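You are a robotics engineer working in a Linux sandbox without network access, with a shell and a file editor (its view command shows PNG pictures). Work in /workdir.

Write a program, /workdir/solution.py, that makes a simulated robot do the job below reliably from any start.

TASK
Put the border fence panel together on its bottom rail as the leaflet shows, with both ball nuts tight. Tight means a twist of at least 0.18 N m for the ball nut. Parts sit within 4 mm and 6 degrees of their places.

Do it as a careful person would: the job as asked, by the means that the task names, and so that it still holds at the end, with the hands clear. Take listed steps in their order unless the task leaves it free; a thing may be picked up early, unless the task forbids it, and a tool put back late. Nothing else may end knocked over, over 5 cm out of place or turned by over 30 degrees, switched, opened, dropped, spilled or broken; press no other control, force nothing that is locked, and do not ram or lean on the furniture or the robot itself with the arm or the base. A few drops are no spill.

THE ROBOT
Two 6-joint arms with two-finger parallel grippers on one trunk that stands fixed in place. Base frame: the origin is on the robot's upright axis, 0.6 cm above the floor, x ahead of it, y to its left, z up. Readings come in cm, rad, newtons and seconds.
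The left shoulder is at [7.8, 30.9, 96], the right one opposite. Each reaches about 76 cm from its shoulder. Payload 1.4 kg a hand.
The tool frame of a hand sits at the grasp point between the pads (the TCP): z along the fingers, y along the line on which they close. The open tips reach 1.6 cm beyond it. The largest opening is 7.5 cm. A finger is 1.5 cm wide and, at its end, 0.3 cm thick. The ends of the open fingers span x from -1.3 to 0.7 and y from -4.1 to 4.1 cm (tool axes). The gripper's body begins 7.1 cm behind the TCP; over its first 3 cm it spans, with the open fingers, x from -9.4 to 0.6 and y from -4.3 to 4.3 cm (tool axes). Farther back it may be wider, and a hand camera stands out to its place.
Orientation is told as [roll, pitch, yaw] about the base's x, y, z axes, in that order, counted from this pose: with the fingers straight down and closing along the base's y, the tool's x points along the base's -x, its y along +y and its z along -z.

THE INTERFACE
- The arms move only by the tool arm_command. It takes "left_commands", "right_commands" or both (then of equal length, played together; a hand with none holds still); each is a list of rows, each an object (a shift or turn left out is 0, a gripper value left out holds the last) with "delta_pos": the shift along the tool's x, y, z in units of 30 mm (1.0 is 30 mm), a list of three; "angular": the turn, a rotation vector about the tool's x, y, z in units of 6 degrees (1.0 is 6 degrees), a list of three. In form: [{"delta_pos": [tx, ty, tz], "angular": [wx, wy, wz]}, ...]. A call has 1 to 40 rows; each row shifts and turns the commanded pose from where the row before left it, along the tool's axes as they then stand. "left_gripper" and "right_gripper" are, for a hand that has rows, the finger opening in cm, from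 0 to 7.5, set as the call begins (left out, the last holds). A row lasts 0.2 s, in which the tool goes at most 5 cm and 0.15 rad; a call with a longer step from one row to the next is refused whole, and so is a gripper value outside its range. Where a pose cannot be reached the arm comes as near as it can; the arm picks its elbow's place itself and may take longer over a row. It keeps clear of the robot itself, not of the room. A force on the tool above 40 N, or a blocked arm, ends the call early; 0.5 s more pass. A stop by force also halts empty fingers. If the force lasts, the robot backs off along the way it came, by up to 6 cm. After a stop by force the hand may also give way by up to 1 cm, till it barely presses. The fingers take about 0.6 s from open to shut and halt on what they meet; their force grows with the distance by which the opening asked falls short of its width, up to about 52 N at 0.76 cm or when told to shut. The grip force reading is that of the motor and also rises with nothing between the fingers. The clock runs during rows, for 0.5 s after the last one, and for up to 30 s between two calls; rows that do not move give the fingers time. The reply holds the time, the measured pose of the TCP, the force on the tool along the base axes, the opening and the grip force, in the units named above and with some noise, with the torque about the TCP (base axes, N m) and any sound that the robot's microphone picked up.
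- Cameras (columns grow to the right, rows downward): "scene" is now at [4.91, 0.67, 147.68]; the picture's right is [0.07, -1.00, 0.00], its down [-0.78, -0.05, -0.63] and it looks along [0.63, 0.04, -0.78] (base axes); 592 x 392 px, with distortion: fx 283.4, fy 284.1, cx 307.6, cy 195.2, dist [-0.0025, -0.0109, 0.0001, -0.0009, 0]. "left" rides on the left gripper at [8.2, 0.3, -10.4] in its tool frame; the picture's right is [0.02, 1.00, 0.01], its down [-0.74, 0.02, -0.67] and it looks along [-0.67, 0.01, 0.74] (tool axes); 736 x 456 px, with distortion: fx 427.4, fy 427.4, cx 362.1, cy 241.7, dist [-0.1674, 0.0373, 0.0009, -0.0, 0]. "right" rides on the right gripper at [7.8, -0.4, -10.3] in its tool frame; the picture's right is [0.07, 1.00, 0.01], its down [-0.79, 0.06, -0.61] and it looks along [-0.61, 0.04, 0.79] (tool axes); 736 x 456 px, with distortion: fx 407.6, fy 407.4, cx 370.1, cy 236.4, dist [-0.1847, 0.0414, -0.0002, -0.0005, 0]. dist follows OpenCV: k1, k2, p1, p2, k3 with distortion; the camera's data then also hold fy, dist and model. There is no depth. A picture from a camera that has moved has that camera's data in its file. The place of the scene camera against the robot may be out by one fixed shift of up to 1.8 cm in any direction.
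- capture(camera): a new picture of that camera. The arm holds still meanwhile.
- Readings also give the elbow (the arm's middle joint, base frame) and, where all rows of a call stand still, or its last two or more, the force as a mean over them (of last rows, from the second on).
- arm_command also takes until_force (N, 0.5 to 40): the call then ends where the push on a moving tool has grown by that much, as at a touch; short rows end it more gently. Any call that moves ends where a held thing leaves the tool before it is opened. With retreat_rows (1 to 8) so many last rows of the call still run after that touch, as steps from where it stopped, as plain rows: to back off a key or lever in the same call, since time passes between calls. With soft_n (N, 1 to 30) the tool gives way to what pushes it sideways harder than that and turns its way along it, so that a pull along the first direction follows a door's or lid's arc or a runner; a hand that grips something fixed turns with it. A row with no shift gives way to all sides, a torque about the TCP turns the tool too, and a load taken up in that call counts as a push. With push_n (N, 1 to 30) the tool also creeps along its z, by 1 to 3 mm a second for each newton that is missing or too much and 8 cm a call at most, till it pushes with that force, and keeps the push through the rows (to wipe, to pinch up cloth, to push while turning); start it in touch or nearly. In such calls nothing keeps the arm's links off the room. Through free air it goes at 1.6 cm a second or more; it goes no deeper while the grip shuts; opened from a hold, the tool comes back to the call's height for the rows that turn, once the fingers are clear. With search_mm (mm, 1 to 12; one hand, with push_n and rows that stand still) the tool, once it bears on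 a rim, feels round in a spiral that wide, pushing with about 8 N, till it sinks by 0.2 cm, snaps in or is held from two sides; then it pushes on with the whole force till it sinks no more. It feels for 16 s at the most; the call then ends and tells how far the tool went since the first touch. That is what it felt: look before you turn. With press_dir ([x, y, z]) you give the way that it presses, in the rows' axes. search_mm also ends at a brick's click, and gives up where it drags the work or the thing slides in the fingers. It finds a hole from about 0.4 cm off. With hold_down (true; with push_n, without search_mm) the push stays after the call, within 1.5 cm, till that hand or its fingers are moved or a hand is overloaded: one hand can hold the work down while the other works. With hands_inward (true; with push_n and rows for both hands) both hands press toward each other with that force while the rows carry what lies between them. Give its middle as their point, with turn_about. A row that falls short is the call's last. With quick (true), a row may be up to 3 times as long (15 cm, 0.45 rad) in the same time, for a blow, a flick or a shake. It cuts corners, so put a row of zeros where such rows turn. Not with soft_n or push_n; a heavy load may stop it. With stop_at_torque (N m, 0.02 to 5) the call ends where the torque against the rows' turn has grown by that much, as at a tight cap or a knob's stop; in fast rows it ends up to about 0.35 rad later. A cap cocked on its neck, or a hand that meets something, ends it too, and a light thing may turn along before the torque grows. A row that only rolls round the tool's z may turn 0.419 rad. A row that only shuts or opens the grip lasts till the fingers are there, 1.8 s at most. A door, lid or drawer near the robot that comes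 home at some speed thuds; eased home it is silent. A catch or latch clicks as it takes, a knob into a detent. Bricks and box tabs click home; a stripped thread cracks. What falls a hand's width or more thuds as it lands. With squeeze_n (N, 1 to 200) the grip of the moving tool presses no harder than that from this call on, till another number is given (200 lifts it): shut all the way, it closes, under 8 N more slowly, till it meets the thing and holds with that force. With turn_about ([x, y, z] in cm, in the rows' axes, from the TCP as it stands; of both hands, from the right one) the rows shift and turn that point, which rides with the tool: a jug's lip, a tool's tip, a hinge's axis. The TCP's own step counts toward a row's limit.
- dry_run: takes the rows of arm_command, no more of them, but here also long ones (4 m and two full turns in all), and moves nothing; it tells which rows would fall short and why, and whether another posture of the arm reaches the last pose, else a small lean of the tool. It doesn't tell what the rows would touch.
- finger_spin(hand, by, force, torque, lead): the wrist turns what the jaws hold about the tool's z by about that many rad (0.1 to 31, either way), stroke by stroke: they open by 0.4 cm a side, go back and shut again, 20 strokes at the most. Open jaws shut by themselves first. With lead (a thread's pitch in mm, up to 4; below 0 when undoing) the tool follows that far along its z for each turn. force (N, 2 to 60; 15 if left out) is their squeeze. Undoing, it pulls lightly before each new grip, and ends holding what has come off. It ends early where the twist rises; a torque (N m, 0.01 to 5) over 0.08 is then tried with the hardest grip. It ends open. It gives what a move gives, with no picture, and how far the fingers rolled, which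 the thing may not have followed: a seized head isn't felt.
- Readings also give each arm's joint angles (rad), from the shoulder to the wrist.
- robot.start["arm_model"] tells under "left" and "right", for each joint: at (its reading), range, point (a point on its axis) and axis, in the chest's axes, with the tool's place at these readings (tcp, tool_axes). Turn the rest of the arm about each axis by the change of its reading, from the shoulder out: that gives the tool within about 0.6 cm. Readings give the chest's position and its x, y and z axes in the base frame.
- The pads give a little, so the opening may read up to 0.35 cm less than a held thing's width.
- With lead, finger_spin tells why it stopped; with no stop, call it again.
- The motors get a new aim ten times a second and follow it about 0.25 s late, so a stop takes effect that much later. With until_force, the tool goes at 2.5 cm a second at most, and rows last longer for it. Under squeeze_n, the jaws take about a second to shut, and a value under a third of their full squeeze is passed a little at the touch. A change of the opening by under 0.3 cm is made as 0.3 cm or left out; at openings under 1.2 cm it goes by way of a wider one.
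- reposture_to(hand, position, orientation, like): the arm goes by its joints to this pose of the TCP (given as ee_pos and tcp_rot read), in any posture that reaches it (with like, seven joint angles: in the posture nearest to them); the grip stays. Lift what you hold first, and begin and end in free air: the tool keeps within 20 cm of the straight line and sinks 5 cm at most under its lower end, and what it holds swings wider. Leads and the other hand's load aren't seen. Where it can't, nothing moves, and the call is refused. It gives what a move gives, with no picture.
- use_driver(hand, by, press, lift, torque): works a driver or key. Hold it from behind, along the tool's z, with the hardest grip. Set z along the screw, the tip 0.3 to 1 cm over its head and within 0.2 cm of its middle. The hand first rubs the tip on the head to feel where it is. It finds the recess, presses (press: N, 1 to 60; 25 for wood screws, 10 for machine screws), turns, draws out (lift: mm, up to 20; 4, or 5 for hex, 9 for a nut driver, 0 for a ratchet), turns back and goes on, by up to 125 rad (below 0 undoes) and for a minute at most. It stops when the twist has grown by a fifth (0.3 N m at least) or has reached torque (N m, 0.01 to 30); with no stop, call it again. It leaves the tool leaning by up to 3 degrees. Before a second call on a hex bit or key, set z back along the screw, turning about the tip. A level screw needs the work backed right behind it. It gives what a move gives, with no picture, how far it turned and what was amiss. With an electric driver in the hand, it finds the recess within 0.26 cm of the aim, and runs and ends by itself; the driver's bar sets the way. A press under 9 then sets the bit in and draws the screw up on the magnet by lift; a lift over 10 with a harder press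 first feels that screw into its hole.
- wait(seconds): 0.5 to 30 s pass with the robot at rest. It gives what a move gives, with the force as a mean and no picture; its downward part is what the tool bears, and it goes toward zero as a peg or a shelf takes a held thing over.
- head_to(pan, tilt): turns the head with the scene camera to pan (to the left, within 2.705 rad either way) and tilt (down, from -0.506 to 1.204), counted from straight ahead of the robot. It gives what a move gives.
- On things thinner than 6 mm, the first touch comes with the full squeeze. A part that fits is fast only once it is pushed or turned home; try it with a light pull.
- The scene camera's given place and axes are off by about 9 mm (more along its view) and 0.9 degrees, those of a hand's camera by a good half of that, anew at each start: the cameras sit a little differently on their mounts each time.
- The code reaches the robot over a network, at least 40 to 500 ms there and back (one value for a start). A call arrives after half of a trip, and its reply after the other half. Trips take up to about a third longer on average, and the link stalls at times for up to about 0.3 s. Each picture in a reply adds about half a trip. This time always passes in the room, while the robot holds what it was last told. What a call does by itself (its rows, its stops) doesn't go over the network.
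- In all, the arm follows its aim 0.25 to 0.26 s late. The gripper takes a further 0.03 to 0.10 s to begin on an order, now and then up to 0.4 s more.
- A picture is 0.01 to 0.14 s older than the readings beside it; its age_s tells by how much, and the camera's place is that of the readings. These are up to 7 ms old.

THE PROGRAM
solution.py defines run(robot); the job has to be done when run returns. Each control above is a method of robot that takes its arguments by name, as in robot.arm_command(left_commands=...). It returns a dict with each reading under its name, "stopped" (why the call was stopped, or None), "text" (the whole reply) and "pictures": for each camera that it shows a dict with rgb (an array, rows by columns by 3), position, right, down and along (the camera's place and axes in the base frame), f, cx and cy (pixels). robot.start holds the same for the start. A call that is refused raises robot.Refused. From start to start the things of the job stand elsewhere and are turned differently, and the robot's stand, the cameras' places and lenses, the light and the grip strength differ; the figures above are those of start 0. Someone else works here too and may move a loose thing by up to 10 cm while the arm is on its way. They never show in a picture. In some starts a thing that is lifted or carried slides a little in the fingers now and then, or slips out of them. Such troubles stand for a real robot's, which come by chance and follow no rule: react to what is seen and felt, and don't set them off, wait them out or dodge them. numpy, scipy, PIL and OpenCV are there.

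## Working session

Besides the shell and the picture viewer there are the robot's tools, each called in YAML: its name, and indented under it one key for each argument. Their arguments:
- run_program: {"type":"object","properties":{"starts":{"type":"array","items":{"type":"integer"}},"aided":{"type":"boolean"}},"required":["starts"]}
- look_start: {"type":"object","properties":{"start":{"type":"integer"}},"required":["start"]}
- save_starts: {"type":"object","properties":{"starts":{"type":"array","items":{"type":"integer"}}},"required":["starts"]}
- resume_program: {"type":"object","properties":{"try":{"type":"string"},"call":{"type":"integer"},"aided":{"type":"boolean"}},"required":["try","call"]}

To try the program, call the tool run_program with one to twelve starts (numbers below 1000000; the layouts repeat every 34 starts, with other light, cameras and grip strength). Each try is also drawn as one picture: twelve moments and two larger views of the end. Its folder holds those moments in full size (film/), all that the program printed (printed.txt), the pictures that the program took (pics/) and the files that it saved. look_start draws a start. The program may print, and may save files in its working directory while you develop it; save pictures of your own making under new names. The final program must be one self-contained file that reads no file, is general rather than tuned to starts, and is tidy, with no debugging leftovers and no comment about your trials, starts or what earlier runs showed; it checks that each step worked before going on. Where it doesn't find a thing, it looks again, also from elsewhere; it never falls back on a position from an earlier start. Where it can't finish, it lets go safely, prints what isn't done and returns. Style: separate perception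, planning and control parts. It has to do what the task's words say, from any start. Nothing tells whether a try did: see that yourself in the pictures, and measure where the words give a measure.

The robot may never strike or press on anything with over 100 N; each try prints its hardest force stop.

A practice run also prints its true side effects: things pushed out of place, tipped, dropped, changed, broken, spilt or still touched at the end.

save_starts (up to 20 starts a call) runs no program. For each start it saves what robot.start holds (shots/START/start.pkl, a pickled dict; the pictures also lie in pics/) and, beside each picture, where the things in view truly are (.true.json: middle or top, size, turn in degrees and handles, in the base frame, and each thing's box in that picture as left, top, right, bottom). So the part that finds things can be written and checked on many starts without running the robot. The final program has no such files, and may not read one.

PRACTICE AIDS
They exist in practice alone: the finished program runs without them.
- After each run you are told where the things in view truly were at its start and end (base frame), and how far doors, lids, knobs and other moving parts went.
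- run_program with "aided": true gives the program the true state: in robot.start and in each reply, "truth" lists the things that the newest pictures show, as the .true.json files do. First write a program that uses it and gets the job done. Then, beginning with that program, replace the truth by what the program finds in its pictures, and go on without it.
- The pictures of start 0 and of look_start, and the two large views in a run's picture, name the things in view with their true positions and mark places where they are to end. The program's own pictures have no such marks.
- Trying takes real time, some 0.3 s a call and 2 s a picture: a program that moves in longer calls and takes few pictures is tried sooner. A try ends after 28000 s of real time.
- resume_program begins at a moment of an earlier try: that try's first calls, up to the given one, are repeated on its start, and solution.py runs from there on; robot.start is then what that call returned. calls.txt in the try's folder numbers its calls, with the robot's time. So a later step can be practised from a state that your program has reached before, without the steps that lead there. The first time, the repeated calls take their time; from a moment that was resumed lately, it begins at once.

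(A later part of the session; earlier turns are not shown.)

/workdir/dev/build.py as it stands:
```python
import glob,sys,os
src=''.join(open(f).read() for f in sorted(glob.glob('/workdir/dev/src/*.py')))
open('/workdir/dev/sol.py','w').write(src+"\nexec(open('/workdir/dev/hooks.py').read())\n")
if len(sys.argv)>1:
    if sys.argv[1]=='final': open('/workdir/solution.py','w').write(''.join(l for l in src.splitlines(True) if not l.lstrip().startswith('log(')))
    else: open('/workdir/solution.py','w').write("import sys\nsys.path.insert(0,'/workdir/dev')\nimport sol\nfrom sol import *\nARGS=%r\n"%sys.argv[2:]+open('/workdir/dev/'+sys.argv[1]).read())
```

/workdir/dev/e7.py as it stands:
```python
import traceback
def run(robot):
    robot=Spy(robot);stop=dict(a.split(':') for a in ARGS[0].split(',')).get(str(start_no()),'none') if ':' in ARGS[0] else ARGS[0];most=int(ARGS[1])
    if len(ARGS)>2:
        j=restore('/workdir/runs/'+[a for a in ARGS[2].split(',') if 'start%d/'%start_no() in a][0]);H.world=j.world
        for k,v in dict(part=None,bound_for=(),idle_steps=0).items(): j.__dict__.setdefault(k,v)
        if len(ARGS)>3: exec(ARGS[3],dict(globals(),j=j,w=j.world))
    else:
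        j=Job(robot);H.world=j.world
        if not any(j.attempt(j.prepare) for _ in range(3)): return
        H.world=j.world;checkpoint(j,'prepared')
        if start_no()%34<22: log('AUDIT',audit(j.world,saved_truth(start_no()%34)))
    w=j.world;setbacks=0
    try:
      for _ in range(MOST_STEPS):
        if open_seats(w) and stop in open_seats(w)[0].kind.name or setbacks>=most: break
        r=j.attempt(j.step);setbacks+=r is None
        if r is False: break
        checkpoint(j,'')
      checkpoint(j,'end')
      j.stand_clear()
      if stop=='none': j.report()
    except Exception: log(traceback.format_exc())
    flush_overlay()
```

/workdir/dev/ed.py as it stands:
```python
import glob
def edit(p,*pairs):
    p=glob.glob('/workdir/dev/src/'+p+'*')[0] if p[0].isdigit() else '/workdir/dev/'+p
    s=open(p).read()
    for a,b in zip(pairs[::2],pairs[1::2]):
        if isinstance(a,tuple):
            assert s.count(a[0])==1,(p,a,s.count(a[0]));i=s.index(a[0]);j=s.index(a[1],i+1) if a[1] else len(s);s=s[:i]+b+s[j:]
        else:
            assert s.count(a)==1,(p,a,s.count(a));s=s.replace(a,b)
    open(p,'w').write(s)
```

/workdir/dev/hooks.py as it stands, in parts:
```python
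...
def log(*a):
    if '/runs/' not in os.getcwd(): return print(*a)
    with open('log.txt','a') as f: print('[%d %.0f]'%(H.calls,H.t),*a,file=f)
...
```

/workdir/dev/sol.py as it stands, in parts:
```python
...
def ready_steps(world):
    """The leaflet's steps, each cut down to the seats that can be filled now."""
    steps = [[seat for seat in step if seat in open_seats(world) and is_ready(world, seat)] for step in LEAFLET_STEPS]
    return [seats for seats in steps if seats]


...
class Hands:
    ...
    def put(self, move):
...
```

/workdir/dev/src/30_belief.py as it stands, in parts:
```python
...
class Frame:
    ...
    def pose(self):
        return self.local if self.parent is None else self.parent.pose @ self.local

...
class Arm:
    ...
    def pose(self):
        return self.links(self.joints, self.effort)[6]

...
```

View /workdir/tmp/a.png

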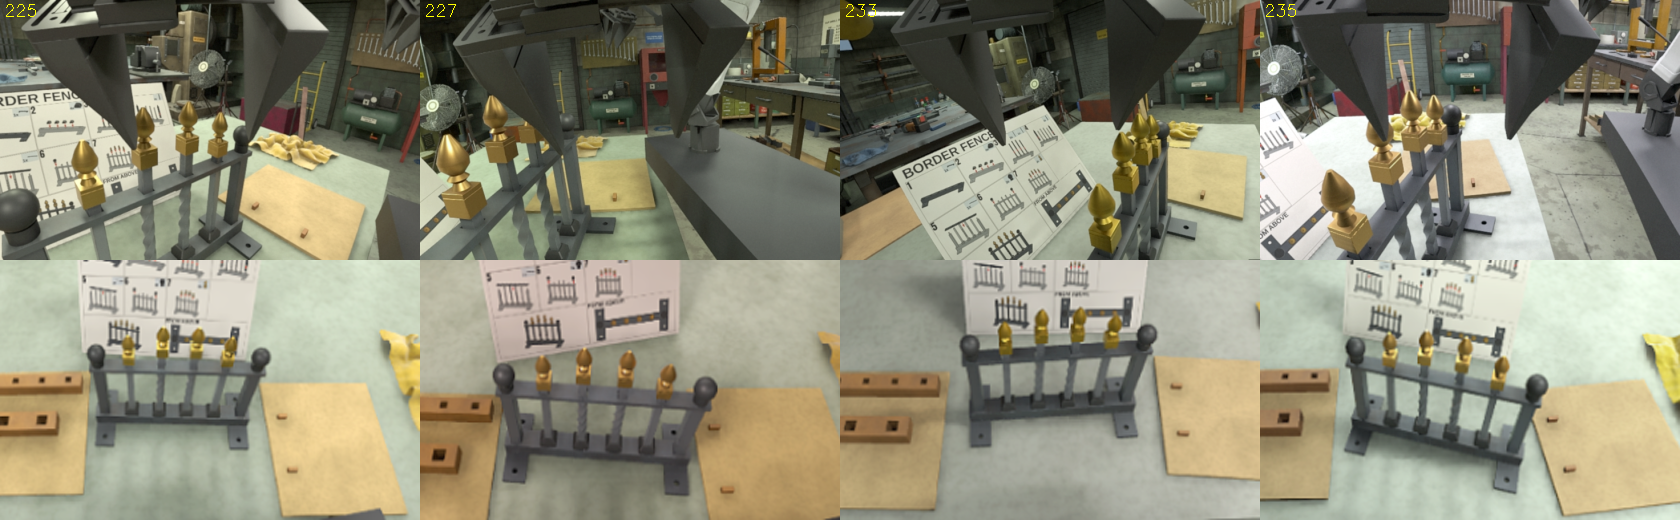

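```bash
cd /workdir/dev; python3 - <<'E'
from ed import edit
edit('80','''        if move.part.is_held:
            self.hands.put(move)
''','''        if move.part.is_held:
            if move.target.seat and move.target.seat not in ready_steps(self.world)[0]:
                print(f"Fitting the {move.part.kind.name} ahead of its turn, as what is due cannot be got at yet.")
            self.hands.put(move)
''')
edit('70','''            if arm.pose[2, 3] - start[2, 3] < 0.85 * height - 1.1:
''','''            log('   lift %.1f' % height, (arm.pose - start)[:3, 3], arm.force)
            if arm.pose[2, 3] - start[2, 3] < 0.85 * height - 1.1:
''')
E
python3 build.py e7.py none 22; sync
```

```text
(no output)
```

run_program:
  starts: [230,233,236,237,238,239,240,241,242,243,244,249]
  aided: true

```text
start 230: the program ran to its end; ended at 1722 s after 772 calls; force stops 0; side effects: none; picture: runs/063_start230/film.png
truly, at the start (base frame, cm): bottom rail middle [41.5, -13.3, 75.4], turned -94.0 degrees; picket shoe middle [33.2, 31.5, 75.3], turned -136.0 degrees; plain picket middle [52.3, 26.8, 84.4], turned 82.0 degrees; bud finial middle [45.4, -51.2, 77.5], turned 34.0 degrees; picket shoe middle [37.3, 29.4, 75.3], turned 49.0 degrees; twisted picket middle [51.5, 20.9, 85.4], turned 82.0 degrees; bud finial middle [24.0, -44.5, 77.5], turned -18.0 degrees; picket shoe middle [28.5, 12.8, 75.3], turned -114.0 degrees; twisted picket middle [50.7, 15.1, 85.4], turned 178.0 degrees; bud finial middle [34.9, -44.7, 77.5], turned -33.0 degrees; picket shoe middle [28.4, -2.6, 74.4], turned 122.0 degrees; plain picket middle [49.9, 9.3, 84.4], turned 169.0 degrees; bud finial middle [28.1, -42.9, 77.5], turned -78.0 degrees; end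 post middle [42.1, 23.4, 83.6], turned -4.0 degrees; end post middle [41.0, 15.3, 83.6], turned 82.0 degrees; punched top rail middle [35.2, -37.9, 76.1], turned -8.0 degrees
truly, at the end (base frame, cm): bottom rail middle [41.5, -13.3, 75.4], turned -94.0 degrees; picket shoe middle [40.9, -21.8, 78.1], turned 176.0 degrees; plain picket middle [42.0, -4.8, 84.7], turned 86.0 degrees; bud finial middle [40.9, -21.9, 96.0], turned 86.0 degrees; picket shoe middle [41.3, -16.1, 78.1], turned -4.0 degrees; twisted picket middle [41.3, -16.2, 85.7], turned -4.0 degrees; bud finial middle [41.6, -10.5, 98.0], turned -3.0 degrees; picket shoe middle [41.7, -10.5, 78.1], turned 86.0 degrees; twisted picket middle [41.6, -10.5, 85.7], turned 87.0 degrees; bud finial middle [42.0, -4.8, 96.0], turned -4.0 degrees; picket shoe middle [42.0, -4.8, 78.1], turned 176.0 degrees; plain picket middle [40.9, -21.8, 84.7], turned 86.0 degrees; bud finial middle [41.3, -16.1, 98.0], turned -4.0 degrees; end post middle [40.5, -27.5, 83.9], turned -95.0 degrees; end post middle [42.4, 0.9, 83.9], turned 85.0 degrees; punched top rail middle [41.4, -13.3, 91.4], turned 86.0 degrees
The panel is together and both ball nuts are tight.

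start 233: the program ran to its end; ended at 1753 s after 925 calls; force stops 0; side effects: none; picture: runs/063_start233/film.png
truly, at the start (base frame, cm): bottom rail middle [45.5, -9.8, 76.2], turned -91.0 degrees; picket shoe middle [35.2, 20.5, 76.1], turned 2.0 degrees; plain picket middle [53.7, 33.5, 85.2], turned -88.0 degrees; bud finial middle [34.2, -14.3, 77.4], turned 43.0 degrees; picket shoe middle [66.3, 23.8, 75.2], turned -144.0 degrees; twisted picket middle [53.2, 27.6, 86.3], turned 86.0 degrees; bud finial middle [31.4, -23.4, 77.4], turned 77.0 degrees; picket shoe middle [29.8, 30.0, 76.1], turned -25.0 degrees; twisted picket middle [52.8, 21.7, 86.3], turned 80.0 degrees; bud finial middle [42.2, -44.1, 78.3], turned 142.0 degrees; picket shoe middle [42.0, 44.1, 75.2], turned -69.0 degrees; plain picket middle [52.3, 15.7, 85.2], turned -8.0 degrees; bud finial middle [49.6, -58.4, 78.3], turned 56.0 degrees; end post middle [43.6, 29.4, 84.5], turned 86.0 degrees; end post middle [43.0, 21.3, 84.5], turned -6.0 degrees; punched top rail middle [43.1, -35.3, 76.9], turned -8.0 degrees
truly, at the end (base frame, cm): bottom rail middle [45.5, -9.8, 76.2], turned -91.0 degrees; picket shoe middle [45.5, -6.9, 78.9], turned -90.0 degrees; plain picket middle [45.6, -1.2, 85.6], turned -91.0 degrees; bud finial middle [45.6, -1.2, 97.0], turned -1.0 degrees; picket shoe middle [45.4, -18.4, 78.9], turned 179.0 degrees; twisted picket middle [45.5, -7.0, 86.6], turned 89.0 degrees; bud finial middle [45.4, -12.7, 99.0], turned -1.0 degrees; picket shoe middle [45.4, -12.7, 78.9], turned -91.0 degrees; twisted picket middle [45.4, -12.7, 86.6], turned 89.0 degrees; bud finial middle [45.5, -6.9, 99.0], turned 179.0 degrees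; picket shoe middle [45.6, -1.2, 78.9], turned -90.0 degrees; plain picket middle [45.4, -18.4, 85.6], turned -91.0 degrees; bud finial middle [45.4, -18.5, 97.0], turned 89.0 degrees; end post middle [45.6, 4.5, 84.8], turned -2.0 degrees; end post middle [45.3, -24.1, 84.8], turned -2.0 degrees; punched top rail middle [45.5, -9.7, 92.4], turned 90.0 degrees
Setback: the fingers do not get round the picket shoe.
Setback: the left arm cannot reach that far.
The panel is together and both ball nuts are tight.

start 236: the program ran to its end; ended at 1577 s after 851 calls; force stops 0; side effects: none; picture: runs/063_start236/film.png
truly, at the start (base frame, cm): bottom rail middle [46.7, -13.6, 76.4], turned -103.0 degrees; picket shoe middle [42.6, 33.3, 76.3], turned 12.0 degrees; plain picket middle [55.4, 30.0, 85.7], turned 78.0 degrees; bud finial middle [28.3, -22.9, 77.7], turned -14.0 degrees; picket shoe middle [31.2, 26.3, 75.9], turned -85.0 degrees; twisted picket middle [57.4, 23.6, 86.8], turned -92.0 degrees; bud finial middle [39.5, -60.5, 77.7], turned 21.0 degrees; picket shoe middle [34.3, -17.4, 75.4], turned 35.0 degrees; twisted picket middle [56.6, 17.5, 86.8], turned -2.0 degrees; bud finial middle [39.0, -41.2, 78.5], turned -80.0 degrees; picket shoe middle [35.9, -4.8, 75.4], turned 101.0 degrees; plain picket middle [53.3, 12.1, 85.7], turned -87.0 degrees; bud finial middle [34.5, -60.8, 77.7], turned 127.0 degrees; end post middle [47.6, 26.0, 84.9], turned 83.0 degrees; end post middle [46.5, 17.6, 84.9], turned -9.0 degrees; punched top rail middle [38.0, -35.8, 76.9], turned 177.0 degrees
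truly, at the end (base frame, cm): bottom rail middle [46.7, -13.6, 76.4], turned -103.0 degrees; picket shoe middle [48.7, -4.9, 79.2], turned -13.0 degrees; plain picket middle [48.7, -5.0, 86.1], turned 77.0 degrees; bud finial middle [44.8, -22.2, 97.8], turned -103.0 degrees; picket shoe middle [44.8, -22.3, 79.2], turned 167.0 degrees; twisted picket middle [47.4, -10.7, 87.1], turned -103.0 degrees; bud finial middle [46.1, -16.5, 99.9], turned 77.0 degrees; picket shoe middle [47.4, -10.7, 79.2], turned -12.0 degrees; twisted picket middle [46.1, -16.5, 87.1], turned -13.0 degrees; bud finial middle [48.7, -5.0, 97.8], turned -103.0 degrees; picket shoe middle [46.1, -16.5, 79.2], turned 78.0 degrees; plain picket middle [44.8, -22.2, 86.1], turned -103.0 degrees; bud finial middle [47.4, -10.8, 99.9], turned 77.0 degrees; end post middle [50.0, 0.8, 85.3], turned 76.0 degrees; end post middle [43.5, -28.0, 85.3], turned -104.0 degrees; punched top rail middle [46.7, -13.6, 93.1], turned -103.0 degrees
The panel is together and both ball nuts are tight.

start 237: the program ran to its end; ended at 1878 s after 883 calls; force stops 0; side effects: none; picture: runs/063_start237/film.png
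truly, at the start (base frame, cm): bottom rail middle [45.0, -0.9, 75.4], turned -89.0 degrees; picket shoe middle [33.4, 37.1, 75.4], turned -99.0 degrees; plain picket middle [46.2, 40.1, 84.1], turned -171.0 degrees; bud finial middle [29.6, -8.1, 76.6], turned -60.0 degrees; picket shoe middle [29.5, 1.9, 74.5], turned -25.0 degrees; twisted picket middle [46.8, 34.5, 85.0], turned 0.0 degrees; bud finial middle [74.0, -35.8, 76.6], turned -142.0 degrees; picket shoe middle [38.1, 41.3, 75.4], turned -162.0 degrees; twisted picket middle [47.4, 28.9, 85.0], turned 101.0 degrees; bud finial middle [41.2, -33.5, 77.4], turned -156.0 degrees; picket shoe middle [22.0, 27.1, 74.5], turned -127.0 degrees; plain picket middle [48.0, 23.3, 84.1], turned 96.0 degrees; bud finial middle [42.3, -43.2, 77.4], turned 79.0 degrees; end post middle [37.4, 34.6, 83.3], turned 6.0 degrees; end post middle [38.3, 26.8, 83.3], turned 98.0 degrees; punched top rail middle [43.6, -22.9, 76.0], turned 2.0 degrees
truly, at the end (base frame, cm): bottom rail middle [45.0, -0.9, 75.4], turned -89.0 degrees; picket shoe middle [45.0, -3.6, 78.0], turned -89.0 degrees; plain picket middle [44.9, 7.3, 84.4], turned -179.0 degrees; bud finial middle [45.0, 7.3, 95.2], turned 0.0 degrees; picket shoe middle [44.9, 7.3, 78.0], turned 91.0 degrees; twisted picket middle [45.0, 1.9, 85.3], turned 1.0 degrees; bud finial middle [45.1, -3.6, 97.2], turned -91.0 degrees; picket shoe middle [45.0, 1.8, 78.0], turned -89.0 degrees; twisted picket middle [45.0, -3.6, 85.3], turned 91.0 degrees; bud finial middle [45.0, 1.8, 97.2], turned -179.0 degrees; picket shoe middle [45.1, -9.1, 78.0], turned 91.0 degrees; plain picket middle [45.1, -9.1, 84.4], turned 91.0 degrees; bud finial middle [45.1,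 -9.0, 95.2], turned 91.0 degrees; end post middle [44.9, 12.7, 83.6], turned -1.0 degrees; end post middle [45.2, -14.5, 83.6], turned 89.0 degrees; punched top rail middle [45.1, -1.0, 90.8], turned 91.0 degrees
Setback: the picket shoe does not sit right.
The panel is together and both ball nuts are tight.

start 238: the program ran to its end; ended at 1690 s after 978 calls; force stops 0; side effects: none; picture: runs/063_start238/film.png
truly, at the start (base frame, cm): bottom rail middle [50.9, -12.8, 75.2], turned -84.0 degrees; picket shoe middle [30.6, 14.3, 74.2], turned 107.0 degrees; plain picket middle [50.2, 31.3, 83.9], turned 109.0 degrees; bud finial middle [70.7, -47.1, 77.2], turned 152.0 degrees; picket shoe middle [34.0, 2.3, 74.2], turned 1.0 degrees; twisted picket middle [54.0, 27.0, 84.9], turned 108.0 degrees; bud finial middle [45.7, -62.2, 76.4], turned -165.0 degrees; picket shoe middle [37.2, -5.4, 74.2], turned 144.0 degrees; twisted picket middle [55.7, 21.5, 84.9], turned -78.0 degrees; bud finial middle [57.5, -42.0, 77.2], turned -157.0 degrees; picket shoe middle [46.5, 30.4, 75.1], turned -1.0 degrees; plain picket middle [57.5, 16.1, 83.9], turned 107.0 degrees; bud finial middle [40.1, -19.7, 76.4], turned 176.0 degrees; end post middle [44.7, 25.1, 83.2], turned -161.0 degrees; end post middle [47.1, 17.6, 83.2], turned -72.0 degrees; punched top rail middle [59.0, -36.2, 75.5], turned -143.0 degrees
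truly, at the end (base frame, cm): bottom rail middle [50.9, -12.8, 75.2], turned -84.0 degrees; picket shoe middle [51.2, -15.6, 77.8], turned 7.0 degrees; plain picket middle [50.0, -4.6, 84.2], turned 97.0 degrees; bud finial middle [51.2, -15.6, 97.2], turned -173.0 degrees; picket shoe middle [50.6, -10.1, 77.8], turned -83.0 degrees; twisted picket middle [50.6, -10.1, 85.2], turned 97.0 degrees; bud finial middle [50.6, -10.1, 97.2], turned -83.0 degrees; picket shoe middle [50.0, -4.6, 77.8], turned 96.0 degrees; twisted picket middle [51.2, -15.6, 85.2], turned -83.0 degrees; bud finial middle [51.8, -21.0, 95.2], turned -174.0 degrees; picket shoe middle [51.8, -21.1, 77.8], turned 6.0 degrees; plain picket middle [51.8, -21.1, 84.2], turned 96.0 degrees; bud finial middle [50.0, -4.5, 95.2], turned -174.0 degrees; end post middle [49.4, 0.9, 83.5], turned -175.0 degrees; end post middle [52.4, -26.6, 83.5], turned -85.0 degrees; punched top rail middle [50.9, -12.8, 90.8], turned -83.0 degrees
Setback: the twisted picket does not come up.
Setback: the twisted picket does not come up.
Setback: the twisted picket does not come up.
Setback: the twisted picket does not come up.
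The panel is together and both ball nuts are tight.

start 239: the program ran to its end; ended at 1665 s after 833 calls; force stops 0; side effects: none; picture: runs/063_start239/film.png
truly, at the start (base frame, cm): bottom rail middle [42.4, 3.8, 75.0], turned -80.0 degrees; picket shoe middle [25.8, 14.2, 74.0], turned 51.0 degrees; plain picket middle [46.4, 45.6, 84.1], turned 99.0 degrees; bud finial middle [53.9, 0.9, 76.2], turned 62.0 degrees; picket shoe middle [23.6, 39.6, 74.9], turned -85.0 degrees; twisted picket middle [47.0, 39.6, 85.2], turned 91.0 degrees; bud finial middle [40.5, -44.7, 77.2], turned 83.0 degrees; picket shoe middle [41.5, 39.5, 74.9], turned -179.0 degrees; twisted picket middle [50.3, 32.1, 85.2], turned 112.0 degrees; bud finial middle [41.8, -29.9, 77.2], turned -93.0 degrees; picket shoe middle [30.8, 7.1, 74.0], turned -81.0 degrees; plain picket middle [48.2, 27.7, 84.1], turned 96.0 degrees; bud finial middle [28.5, -43.9, 76.2], turned 76.0 degrees; end post middle [37.1, 39.8, 83.4], turned -81.0 degrees; end post middle [37.9, 31.6, 83.4], turned 96.0 degrees; punched top rail middle [45.1, -23.6, 75.4], turned -166.0 degrees
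truly, at the end (base frame, cm): bottom rail middle [42.4, 3.8, 75.0], turned -80.0 degrees; picket shoe middle [41.9, 6.7, 77.7], turned -79.0 degrees; plain picket middle [40.9, 12.4, 84.4], turned 100.0 degrees; bud finial middle [42.9, 1.0, 98.1], turned -169.0 degrees; picket shoe middle [43.0, 0.9, 77.7], turned 100.0 degrees; twisted picket middle [41.9, 6.7, 85.5], turned 10.0 degrees; bud finial middle [44.0, -4.8, 96.0], turned -169.0 degrees; picket shoe middle [44.0, -4.7, 77.7], turned 100.0 degrees; twisted picket middle [42.9, 1.0, 85.5], turned 10.0 degrees; bud finial middle [40.9, 12.4, 96.0], turned -80.0 degrees; picket shoe middle [40.9, 12.4, 77.7], turned 10.0 degrees; plain picket middle [44.0, -4.7, 84.4], turned 100.0 degrees; bud finial middle [41.9, 6.7, 98.1], turned -170.0 degrees; end post middle [45.0, -10.4, 83.7], turned -81.0 degrees; end post middle [39.8, 18.1, 83.7], turned 9.0 degrees; punched top rail middle [42.5, 3.8, 91.3], turned -80.0 degrees
The panel is together and both ball nuts are tight.

start 240: the program ran to its end; ended at 1761 s after 984 calls; force stops 0; side effects: none; picture: runs/063_start240/film.png
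truly, at the start (base frame, cm): bottom rail middle [48.8, -15.4, 75.7], turned -120.0 degrees; picket shoe middle [59.1, 28.2, 75.6], turned -39.0 degrees; plain picket middle [78.9, 14.8, 84.7], turned 61.0 degrees; bud finial middle [47.3, -37.9, 77.7], turned 44.0 degrees; picket shoe middle [51.9, 21.2, 74.7], turned 94.0 degrees; twisted picket middle [76.0, 9.6, 85.7], turned 147.0 degrees; bud finial middle [39.2, -57.0, 77.7], turned 110.0 degrees; picket shoe middle [72.0, -11.7, 74.7], turned 138.0 degrees; twisted picket middle [73.2, 4.4, 85.7], turned 156.0 degrees; bud finial middle [33.3, -42.5, 77.7], turned -128.0 degrees; plain picket middle [70.3, -0.8, 84.7], turned -33.0 degrees; bud finial middle [38.9, -2.2, 76.9], turned -110.0 degrees; end post middle [68.1, 15.3, 83.9], turned -121.0 degrees; end post middle [64.1, 8.1, 83.9], turned 61.0 degrees; punched top rail middle [37.1, -35.3, 76.2], turned -33.0 degrees; ball nut middle [21.8, -57.6, 75.3], turned -155.0 degrees
truly, at the end (base frame, cm): bottom rail middle [48.8, -15.4, 75.7], turned -120.0 degrees; picket shoe middle [53.2, -8.0, 78.4], turned -120.0 degrees; plain picket middle [44.5, -22.7, 85.0], turned 60.0 degrees; bud finial middle [47.3, -17.9, 98.4], turned 59.0 degrees; picket shoe middle [44.5, -22.8, 78.4], turned -121.0 degrees; twisted picket middle [47.4, -17.8, 86.0], turned 150.0 degrees; bud finial middle [50.3, -12.9, 98.4], turned -121.0 degrees; picket shoe middle [50.2, -12.9, 78.4], turned 150.0 degrees; twisted picket middle [50.3, -12.9, 86.0], turned 150.0 degrees; bud finial middle [44.5, -22.7, 96.4], turned -120.0 degrees; picket shoe middle [47.4, -17.8, 78.4], turned 150.0 degrees; plain picket middle [53.2, -8.0, 85.0], turned -30.0 degrees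; bud finial middle [53.2, -8.0, 96.4], turned 150.0 degrees; end post middle [41.6, -27.7, 84.2], turned 148.0 degrees; end post middle [56.0, -3.1, 84.2], turned 58.0 degrees; punched top rail middle [48.8, -15.3, 91.8], turned 60.0 degrees
Setback: the picket shoe is not in the fingers.
Setback: the picket shoe is not in the fingers.
The panel is together and both ball nuts are tight.

start 241: the program ran to its end; ended at 1808 s after 1045 calls; force stops 0; side effects: none; picture: runs/063_start241/film.png
truly, at the start (base frame, cm): bottom rail middle [48.3, 3.3, 75.5], turned -67.0 degrees; picket shoe middle [34.2, 39.0, 75.5], turned -117.0 degrees; plain picket middle [49.5, 46.0, 83.8], turned -90.0 degrees; bud finial middle [39.0, -24.8, 77.6], turned -175.0 degrees; picket shoe middle [32.3, 16.0, 74.7], turned -140.0 degrees; twisted picket middle [49.9, 40.6, 84.8], turned 94.0 degrees; bud finial middle [34.9, -35.1, 76.7], turned -57.0 degrees; picket shoe middle [33.4, 56.4, 74.7], turned 168.0 degrees; twisted picket middle [50.3, 35.2, 84.8], turned 94.0 degrees; bud finial middle [50.5, -25.3, 77.6], turned 25.0 degrees; picket shoe middle [33.4, 10.2, 74.7], turned 109.0 degrees; plain picket middle [50.7, 29.8, 83.8], turned 179.0 degrees; bud finial middle [70.3, -37.9, 76.7], turned -125.0 degrees; end post middle [41.0, 41.0, 83.1], turned 95.0 degrees; end post middle [41.5, 33.5, 83.1], turned 1.0 degrees; punched top rail middle [49.7, -19.5, 76.3], turned 7.0 degrees
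truly, at the end (base frame, cm): bottom rail middle [48.2, 3.2, 75.5], turned -67.0 degrees; picket shoe middle [51.3, -4.0, 78.0], turned -157.0 degrees; plain picket middle [51.3, -4.0, 84.1], turned -68.0 degrees; bud finial middle [45.2, 10.5, 94.6], turned -158.0 degrees; picket shoe middle [47.2, 5.7, 78.0], turned -157.0 degrees; twisted picket middle [49.2, 0.8, 85.1], turned 23.0 degrees; bud finial middle [47.2, 5.6, 96.4], turned 23.0 degrees; picket shoe middle [45.2, 10.5, 78.0], turned 113.0 degrees; twisted picket middle [47.2, 5.6, 85.1], turned 23.0 degrees; bud finial middle [51.3, -4.1, 94.6], turned 23.0 degrees; picket shoe middle [49.2, 0.8, 78.0], turned 113.0 degrees; plain picket middle [45.2, 10.5, 84.1], turned 112.0 degrees; bud finial middle [49.2, 0.8, 96.4], turned -67.0 degrees; end post middle [53.3, -8.9, 83.4], turned 21.0 degrees; end post middle [43.2, 15.3, 83.4], turned -69.0 degrees; punched top rail middle [48.3, 3.2, 90.3], turned -67.0 degrees
Setback: the picket shoe is not in the fingers.
Setback: the plain picket does not sit right.
Setback: the end post does not sit right.
Setback: the end post does not come up.
The panel is together and both ball nuts are tight.

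start 242: the program ran to its end; ended at 1849 s after 867 calls; force stops 0; side effects: none; picture: runs/063_start242/film.png
truly, at the start (base frame, cm): bottom rail middle [40.2, 8.5, 75.3], turned -66.0 degrees; picket shoe middle [24.8, 23.6, 74.4], turned -32.0 degrees; plain picket middle [40.5, 48.6, 83.7], turned 92.0 degrees; bud finial middle [41.0, -41.2, 76.5], turned 43.0 degrees; picket shoe middle [47.9, 46.7, 74.4], turned 66.0 degrees; twisted picket middle [43.4, 41.6, 84.6], turned 11.0 degrees; bud finial middle [25.9, -29.4, 77.3], turned 123.0 degrees; picket shoe middle [25.1, 11.9, 74.4], turned -68.0 degrees; twisted picket middle [41.8, 37.7, 84.6], turned 2.0 degrees; bud finial middle [37.3, -26.7, 77.3], turned 33.0 degrees; picket shoe middle [25.1, 50.0, 75.3], turned -109.0 degrees; plain picket middle [42.4, 32.3, 83.7], turned 97.0 degrees; bud finial middle [66.6, -33.0, 76.5], turned 91.0 degrees; end post middle [32.1, 43.2, 83.0], turned 98.0 degrees; end post middle [33.0, 35.7, 83.0], turned -175.0 degrees; punched top rail middle [38.6, -15.9, 76.0], turned 0.0 degrees
truly, at the end (base frame, cm): bottom rail middle [40.2, 8.5, 75.3], turned -66.0 degrees; picket shoe middle [41.3, 6.1, 77.8], turned -156.0 degrees; plain picket middle [37.0, 15.8, 84.0], turned 114.0 degrees; bud finial middle [43.5, 1.3, 94.5], turned 113.0 degrees; picket shoe middle [43.5, 1.3, 77.8], turned 24.0 degrees; twisted picket middle [41.3, 6.1, 84.9], turned -66.0 degrees; bud finial middle [41.3, 6.1, 96.4], turned 115.0 degrees; picket shoe middle [37.0, 15.8, 77.8], turned 24.0 degrees; twisted picket middle [39.2, 10.9, 84.9], turned -66.0 degrees; bud finial middle [37.0, 15.8, 94.5], turned 114.0 degrees; picket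 shoe middle [39.1, 11.0, 77.8], turned 114.0 degrees; plain picket middle [43.5, 1.3, 84.0], turned 24.0 degrees; bud finial middle [39.2, 10.9, 96.4], turned 114.0 degrees; end post middle [45.6, -3.5, 83.3], turned 23.0 degrees; end post middle [34.9, 20.6, 83.3], turned 112.0 degrees; punched top rail middle [40.2, 8.5, 90.2], turned -66.0 degrees
Setback: the picket shoe is not in the fingers.
Setback: the picket shoe is not to be seen where it was.
The panel is together and both ball nuts are tight.

start 243: the program ran to its end; ended at 1495 s after 799 calls; force stops 0; side effects: none; picture: runs/063_start243/film.png
truly, at the start (base frame, cm): bottom rail middle [39.8, -3.2, 76.2], turned -98.0 degrees; picket shoe middle [33.3, 29.1, 76.1], turned 12.0 degrees; plain picket middle [57.5, 33.9, 84.9], turned -20.0 degrees; bud finial middle [54.9, -20.4, 77.4], turned -100.0 degrees; picket shoe middle [60.1, 4.7, 75.2], turned 114.0 degrees; twisted picket middle [56.0, 28.3, 85.9], turned -101.0 degrees; bud finial middle [31.2, -38.9, 78.2], turned 174.0 degrees; picket shoe middle [49.5, 48.2, 75.2], turned -22.0 degrees; twisted picket middle [54.6, 22.7, 85.9], turned 75.0 degrees; bud finial middle [38.1, -35.0, 78.2], turned -138.0 degrees; picket shoe middle [59.7, 11.0, 75.2], turned -174.0 degrees; plain picket middle [53.1, 17.2, 84.9], turned -15.0 degrees; bud finial middle [38.2, -46.7, 78.2], turned 133.0 degrees; end post middle [47.2, 31.7, 84.2], turned -14.0 degrees; end post middle [45.2, 24.1, 84.2], turned 75.0 degrees; punched top rail middle [40.1, -29.3, 76.8], turned 162.0 degrees
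truly, at the end (base frame, cm): bottom rail middle [39.8, -3.2, 76.2], turned -98.0 degrees; picket shoe middle [40.2, -0.5, 78.8], turned -8.0 degrees; plain picket middle [41.0, 5.0, 85.2], turned -8.0 degrees; bud finial middle [39.4, -6.0, 98.3], turned 172.0 degrees; picket shoe middle [38.6, -11.5, 78.8], turned 82.0 degrees; twisted picket middle [40.2, -0.5, 86.2], turned -98.0 degrees; bud finial middle [40.1, -0.5, 98.3], turned -8.0 degrees; picket shoe middle [41.0, 5.0, 78.8], turned -8.0 degrees; twisted picket middle [39.4, -6.0, 86.2], turned 82.0 degrees; bud finial middle [41.0, 5.0, 96.3], turned -98.0 degrees; picket shoe middle [39.4, -6.0, 78.8], turned 172.0 degrees; plain picket middle [38.6, -11.5, 85.2], turned -8.0 degrees; bud finial middle [38.6, -11.5, 96.3], turned 173.0 degrees; end post middle [37.9, -17.0, 84.5], turned -10.0 degrees; end post middle [41.7, 10.5, 84.5], turned 81.0 degrees; punched top rail middle [39.8, -3.2, 91.8], turned -98.0 degrees
The panel is together and both ball nuts are tight.

start 244: the program ran to its end; ended at 1819 s after 1003 calls; force stops 0; side effects: none; picture: runs/063_start244/film.png
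truly, at the start (base frame, cm): bottom rail middle [46.8, -0.5, 76.4], turned -92.0 degrees; picket shoe middle [49.0, 18.5, 76.0], turned -108.0 degrees; plain picket middle [50.0, 41.8, 85.5], turned -2.0 degrees; bud finial middle [49.9, -18.8, 77.6], turned 88.0 degrees; picket shoe middle [42.3, 23.4, 76.3], turned 111.0 degrees; twisted picket middle [50.4, 35.9, 86.5], turned 8.0 degrees; bud finial middle [55.9, -30.7, 78.5], turned 8.0 degrees; picket shoe middle [43.6, 42.8, 76.3], turned -155.0 degrees; twisted picket middle [50.7, 29.9, 86.5], turned -89.0 degrees; bud finial middle [40.8, -31.2, 78.5], turned -60.0 degrees; picket shoe middle [54.4, 34.4, 76.3], turned 93.0 degrees; plain picket middle [51.1, 24.0, 85.5], turned 4.0 degrees; bud finial middle [34.7, -8.5, 77.6], turned 177.0 degrees; end post middle [40.6, 36.4, 84.7], turned 5.0 degrees; end post middle [41.1, 28.2, 84.7], turned 95.0 degrees; punched top rail middle [44.7, -23.7, 76.9], turned -6.0 degrees
truly, at the end (base frame, cm): bottom rail middle [46.8, -0.5, 76.4], turned -92.0 degrees; picket shoe middle [46.9, 2.3, 79.1], turned 178.0 degrees; plain picket middle [47.1, 8.1, 85.8], turned -2.0 degrees; bud finial middle [46.8, -3.4, 99.2], turned 178.0 degrees; picket shoe middle [46.8, -3.4, 79.1], turned -2.0 degrees; twisted picket middle [46.8, -3.4, 86.8], turned -2.0 degrees; bud finial middle [47.0, 2.4, 99.2], turned -2.0 degrees; picket shoe middle [47.1, 8.0, 79.1], turned -2.0 degrees; twisted picket middle [46.9, 2.4, 86.8], turned -92.0 degrees; bud finial middle [46.5, -9.1, 97.2], turned -92.0 degrees; picket shoe middle [46.6, -9.2, 79.1], turned -2.0 degrees; plain picket middle [46.6, -9.1, 85.8], turned -2.0 degrees; bud finial middle [47.1, 8.1, 97.2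], turned 178.0 degrees; end post middle [46.4, -14.9, 85.0], turned -4.0 degrees; end post middle [47.3, 13.8, 85.0], turned 86.0 degrees; punched top rail middle [46.9, -0.6, 92.6], turned 88.0 degrees
Setback: the twisted picket does not come up.
Setback: the twisted picket is not in the fingers.
The panel is together and both ball nuts are tight.

start 249: the program ran to its end; ended at 1713 s after 934 calls; force stops 0; side effects: none; picture: runs/063_start249/film.png
truly, at the start (base frame, cm): bottom rail middle [53.3, -0.5, 74.8], turned -88.0 degrees; picket shoe middle [52.3, 20.7, 74.8], turned -146.0 degrees; plain picket middle [54.1, 36.8, 83.1], turned 115.0 degrees; bud finial middle [54.5, -49.3, 76.8], turned 9.0 degrees; picket shoe middle [39.4, 25.4, 74.8], turned 52.0 degrees; twisted picket middle [56.9, 32.8, 84.0], turned -174.0 degrees; bud finial middle [31.3, -32.9, 75.9], turned 24.0 degrees; picket shoe middle [46.8, 39.9, 74.8], turned 39.0 degrees; twisted picket middle [54.7, 27.2, 84.0], turned 110.0 degrees; bud finial middle [47.9, -38.1, 76.8], turned 55.0 degrees; picket shoe middle [77.7, 32.4, 73.9], turned -47.0 degrees; plain picket middle [57.4, 21.9, 83.1], turned -93.0 degrees; bud finial middle [56.7, -20.9, 75.9], turned 119.0 degrees; end post middle [48.0, 33.4, 82.4], turned 93.0 degrees; end post middle [48.3, 25.9, 82.4], turned -178.0 degrees; punched top rail middle [50.6, -28.2, 75.5], turned 177.0 degrees
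truly, at the end (base frame, cm): bottom rail middle [53.3, -0.5, 74.8], turned -88.0 degrees; picket shoe middle [53.4, -3.2, 77.3], turned -178.0 degrees; plain picket middle [53.1, 7.3, 83.4], turned -178.0 degrees; bud finial middle [53.4, -3.2, 95.7], turned 2.0 degrees; picket shoe middle [53.1, 7.3, 77.3], turned 92.0 degrees; twisted picket middle [53.2, 2.1, 84.3], turned -178.0 degrees; bud finial middle [53.1, 7.4, 93.8], turned 92.0 degrees; picket shoe middle [53.3, 2.1, 77.3], turned 92.0 degrees; twisted picket middle [53.4, -3.2, 84.3], turned 92.0 degrees; bud finial middle [53.5, -8.4, 93.8], turned 90.0 degrees; picket shoe middle [53.5, -8.4, 77.3], turned 2.0 degrees; plain picket middle [53.5, -8.4, 83.4], turned -88.0 degrees; bud finial middle [53.2, 2.1, 95.7], turned 91.0 degrees; end post middle [53.7, -13.6, 82.7], turned 91.0 degrees; end post middle [53.0, 12.5, 82.7], turned -180.0 degrees; punched top rail middle [53.4, -0.5, 89.6], turned -88.0 degrees
Fitting the plain picket ahead of its turn, as what is due cannot be got at yet.
Fitting the twisted picket ahead of its turn, as what is due cannot be got at yet.
The panel is together and both ball nuts are tight.
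```

```bash
cd /workdir; ls; ls dev dev/src runs | head -120
```

```text
__pycache__
dev
pics
runs
shots
solution.py
start0
tmp
dev:
J
L
R
S
__pycache__
a1.py
a2.py
a3.py
a4.py
a5.py
a6.py
a7.py
base.py
build.py
crop.py
d1.py
d2.py
draw.py
e1.py
e10.py
e11.py
e12.py
e13.py
e14.py
e15.py
e2.py
e3.py
e4.py
e5.py
e6.py
e7.py
e8.py
e9.py
ed.py
f1.py
f2.py
f3.py
final_v10.py
g1.py
g2.py
g3.py
g4.py
g5.py
g6.py
h1.py
h2.py
h3.py
h4.py
h5.py
h6.py
h7.py
h8.py
h9.py
hooks.py
k1.py
k2.py
k3.py
lay.py
rawlib.py
sh2.py
sheet.py
sol.py
sol_v1.py
src
src_v1
src_v10
src_v2
src_v3
src_v4
src_v5
src_v6
src_v7
src_v8
src_v9
t.py
t1.py
t2.py
t3.py
t4.py
t5.py
t6.py
t7.py
t8.py
t9.py
vis0.py
w1.py
w2.py

dev/src:
10_model.py
20_outline.py
30_belief.py
40_finder.py
50_plan.py
52_moves.py
53_order.py
55_views.py
60_driver.py
65_eyes.py
70_skills.py
80_job.py

runs:
002_start1
004_start0
005_start0
006_start0
008_start16
009_start0
010_start0
011_start0
012_start0
013_start0
014_start0
015_start0
015_start1
015_start2
015_start3
016_start0
```

```bash
cd /workdir; cp dev/final_v10.py solution.py; wc dev/src/*; diff -r dev/src dev/src_v10
```

```text
   476   2703  20733 dev/src/10_model.py
   272   1755  14615 dev/src/20_outline.py
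   617   3730  32066 dev/src/30_belief.py
   423   2963  25542 dev/src/40_finder.py
   162   1002   8993 dev/src/50_plan.py
   422   2965  24186 dev/src/52_moves.py
   105    610   4855 dev/src/53_order.py
   154    950   8433 dev/src/55_views.py
   209   1190  10831 dev/src/60_driver.py
   111    597   5603 dev/src/65_eyes.py
   404   2178  20362 dev/src/70_skills.py
   217    936   9874 dev/src/80_job.py
  3572  21579 186093 total
diff -r dev/src/70_skills.py dev/src_v10/70_skills.py
150d149
<             log('   lift %.1f' % height, (arm.pose - start)[:3, 3], arm.force)
diff -r dev/src/80_job.py dev/src_v10/80_job.py
134,135d133
<             if move.target.seat and move.target.seat not in ready_steps(self.world)[0]:
<                 print(f"Fitting the {move.part.kind.name} ahead of its turn, as what is due cannot be got at yet.")
```

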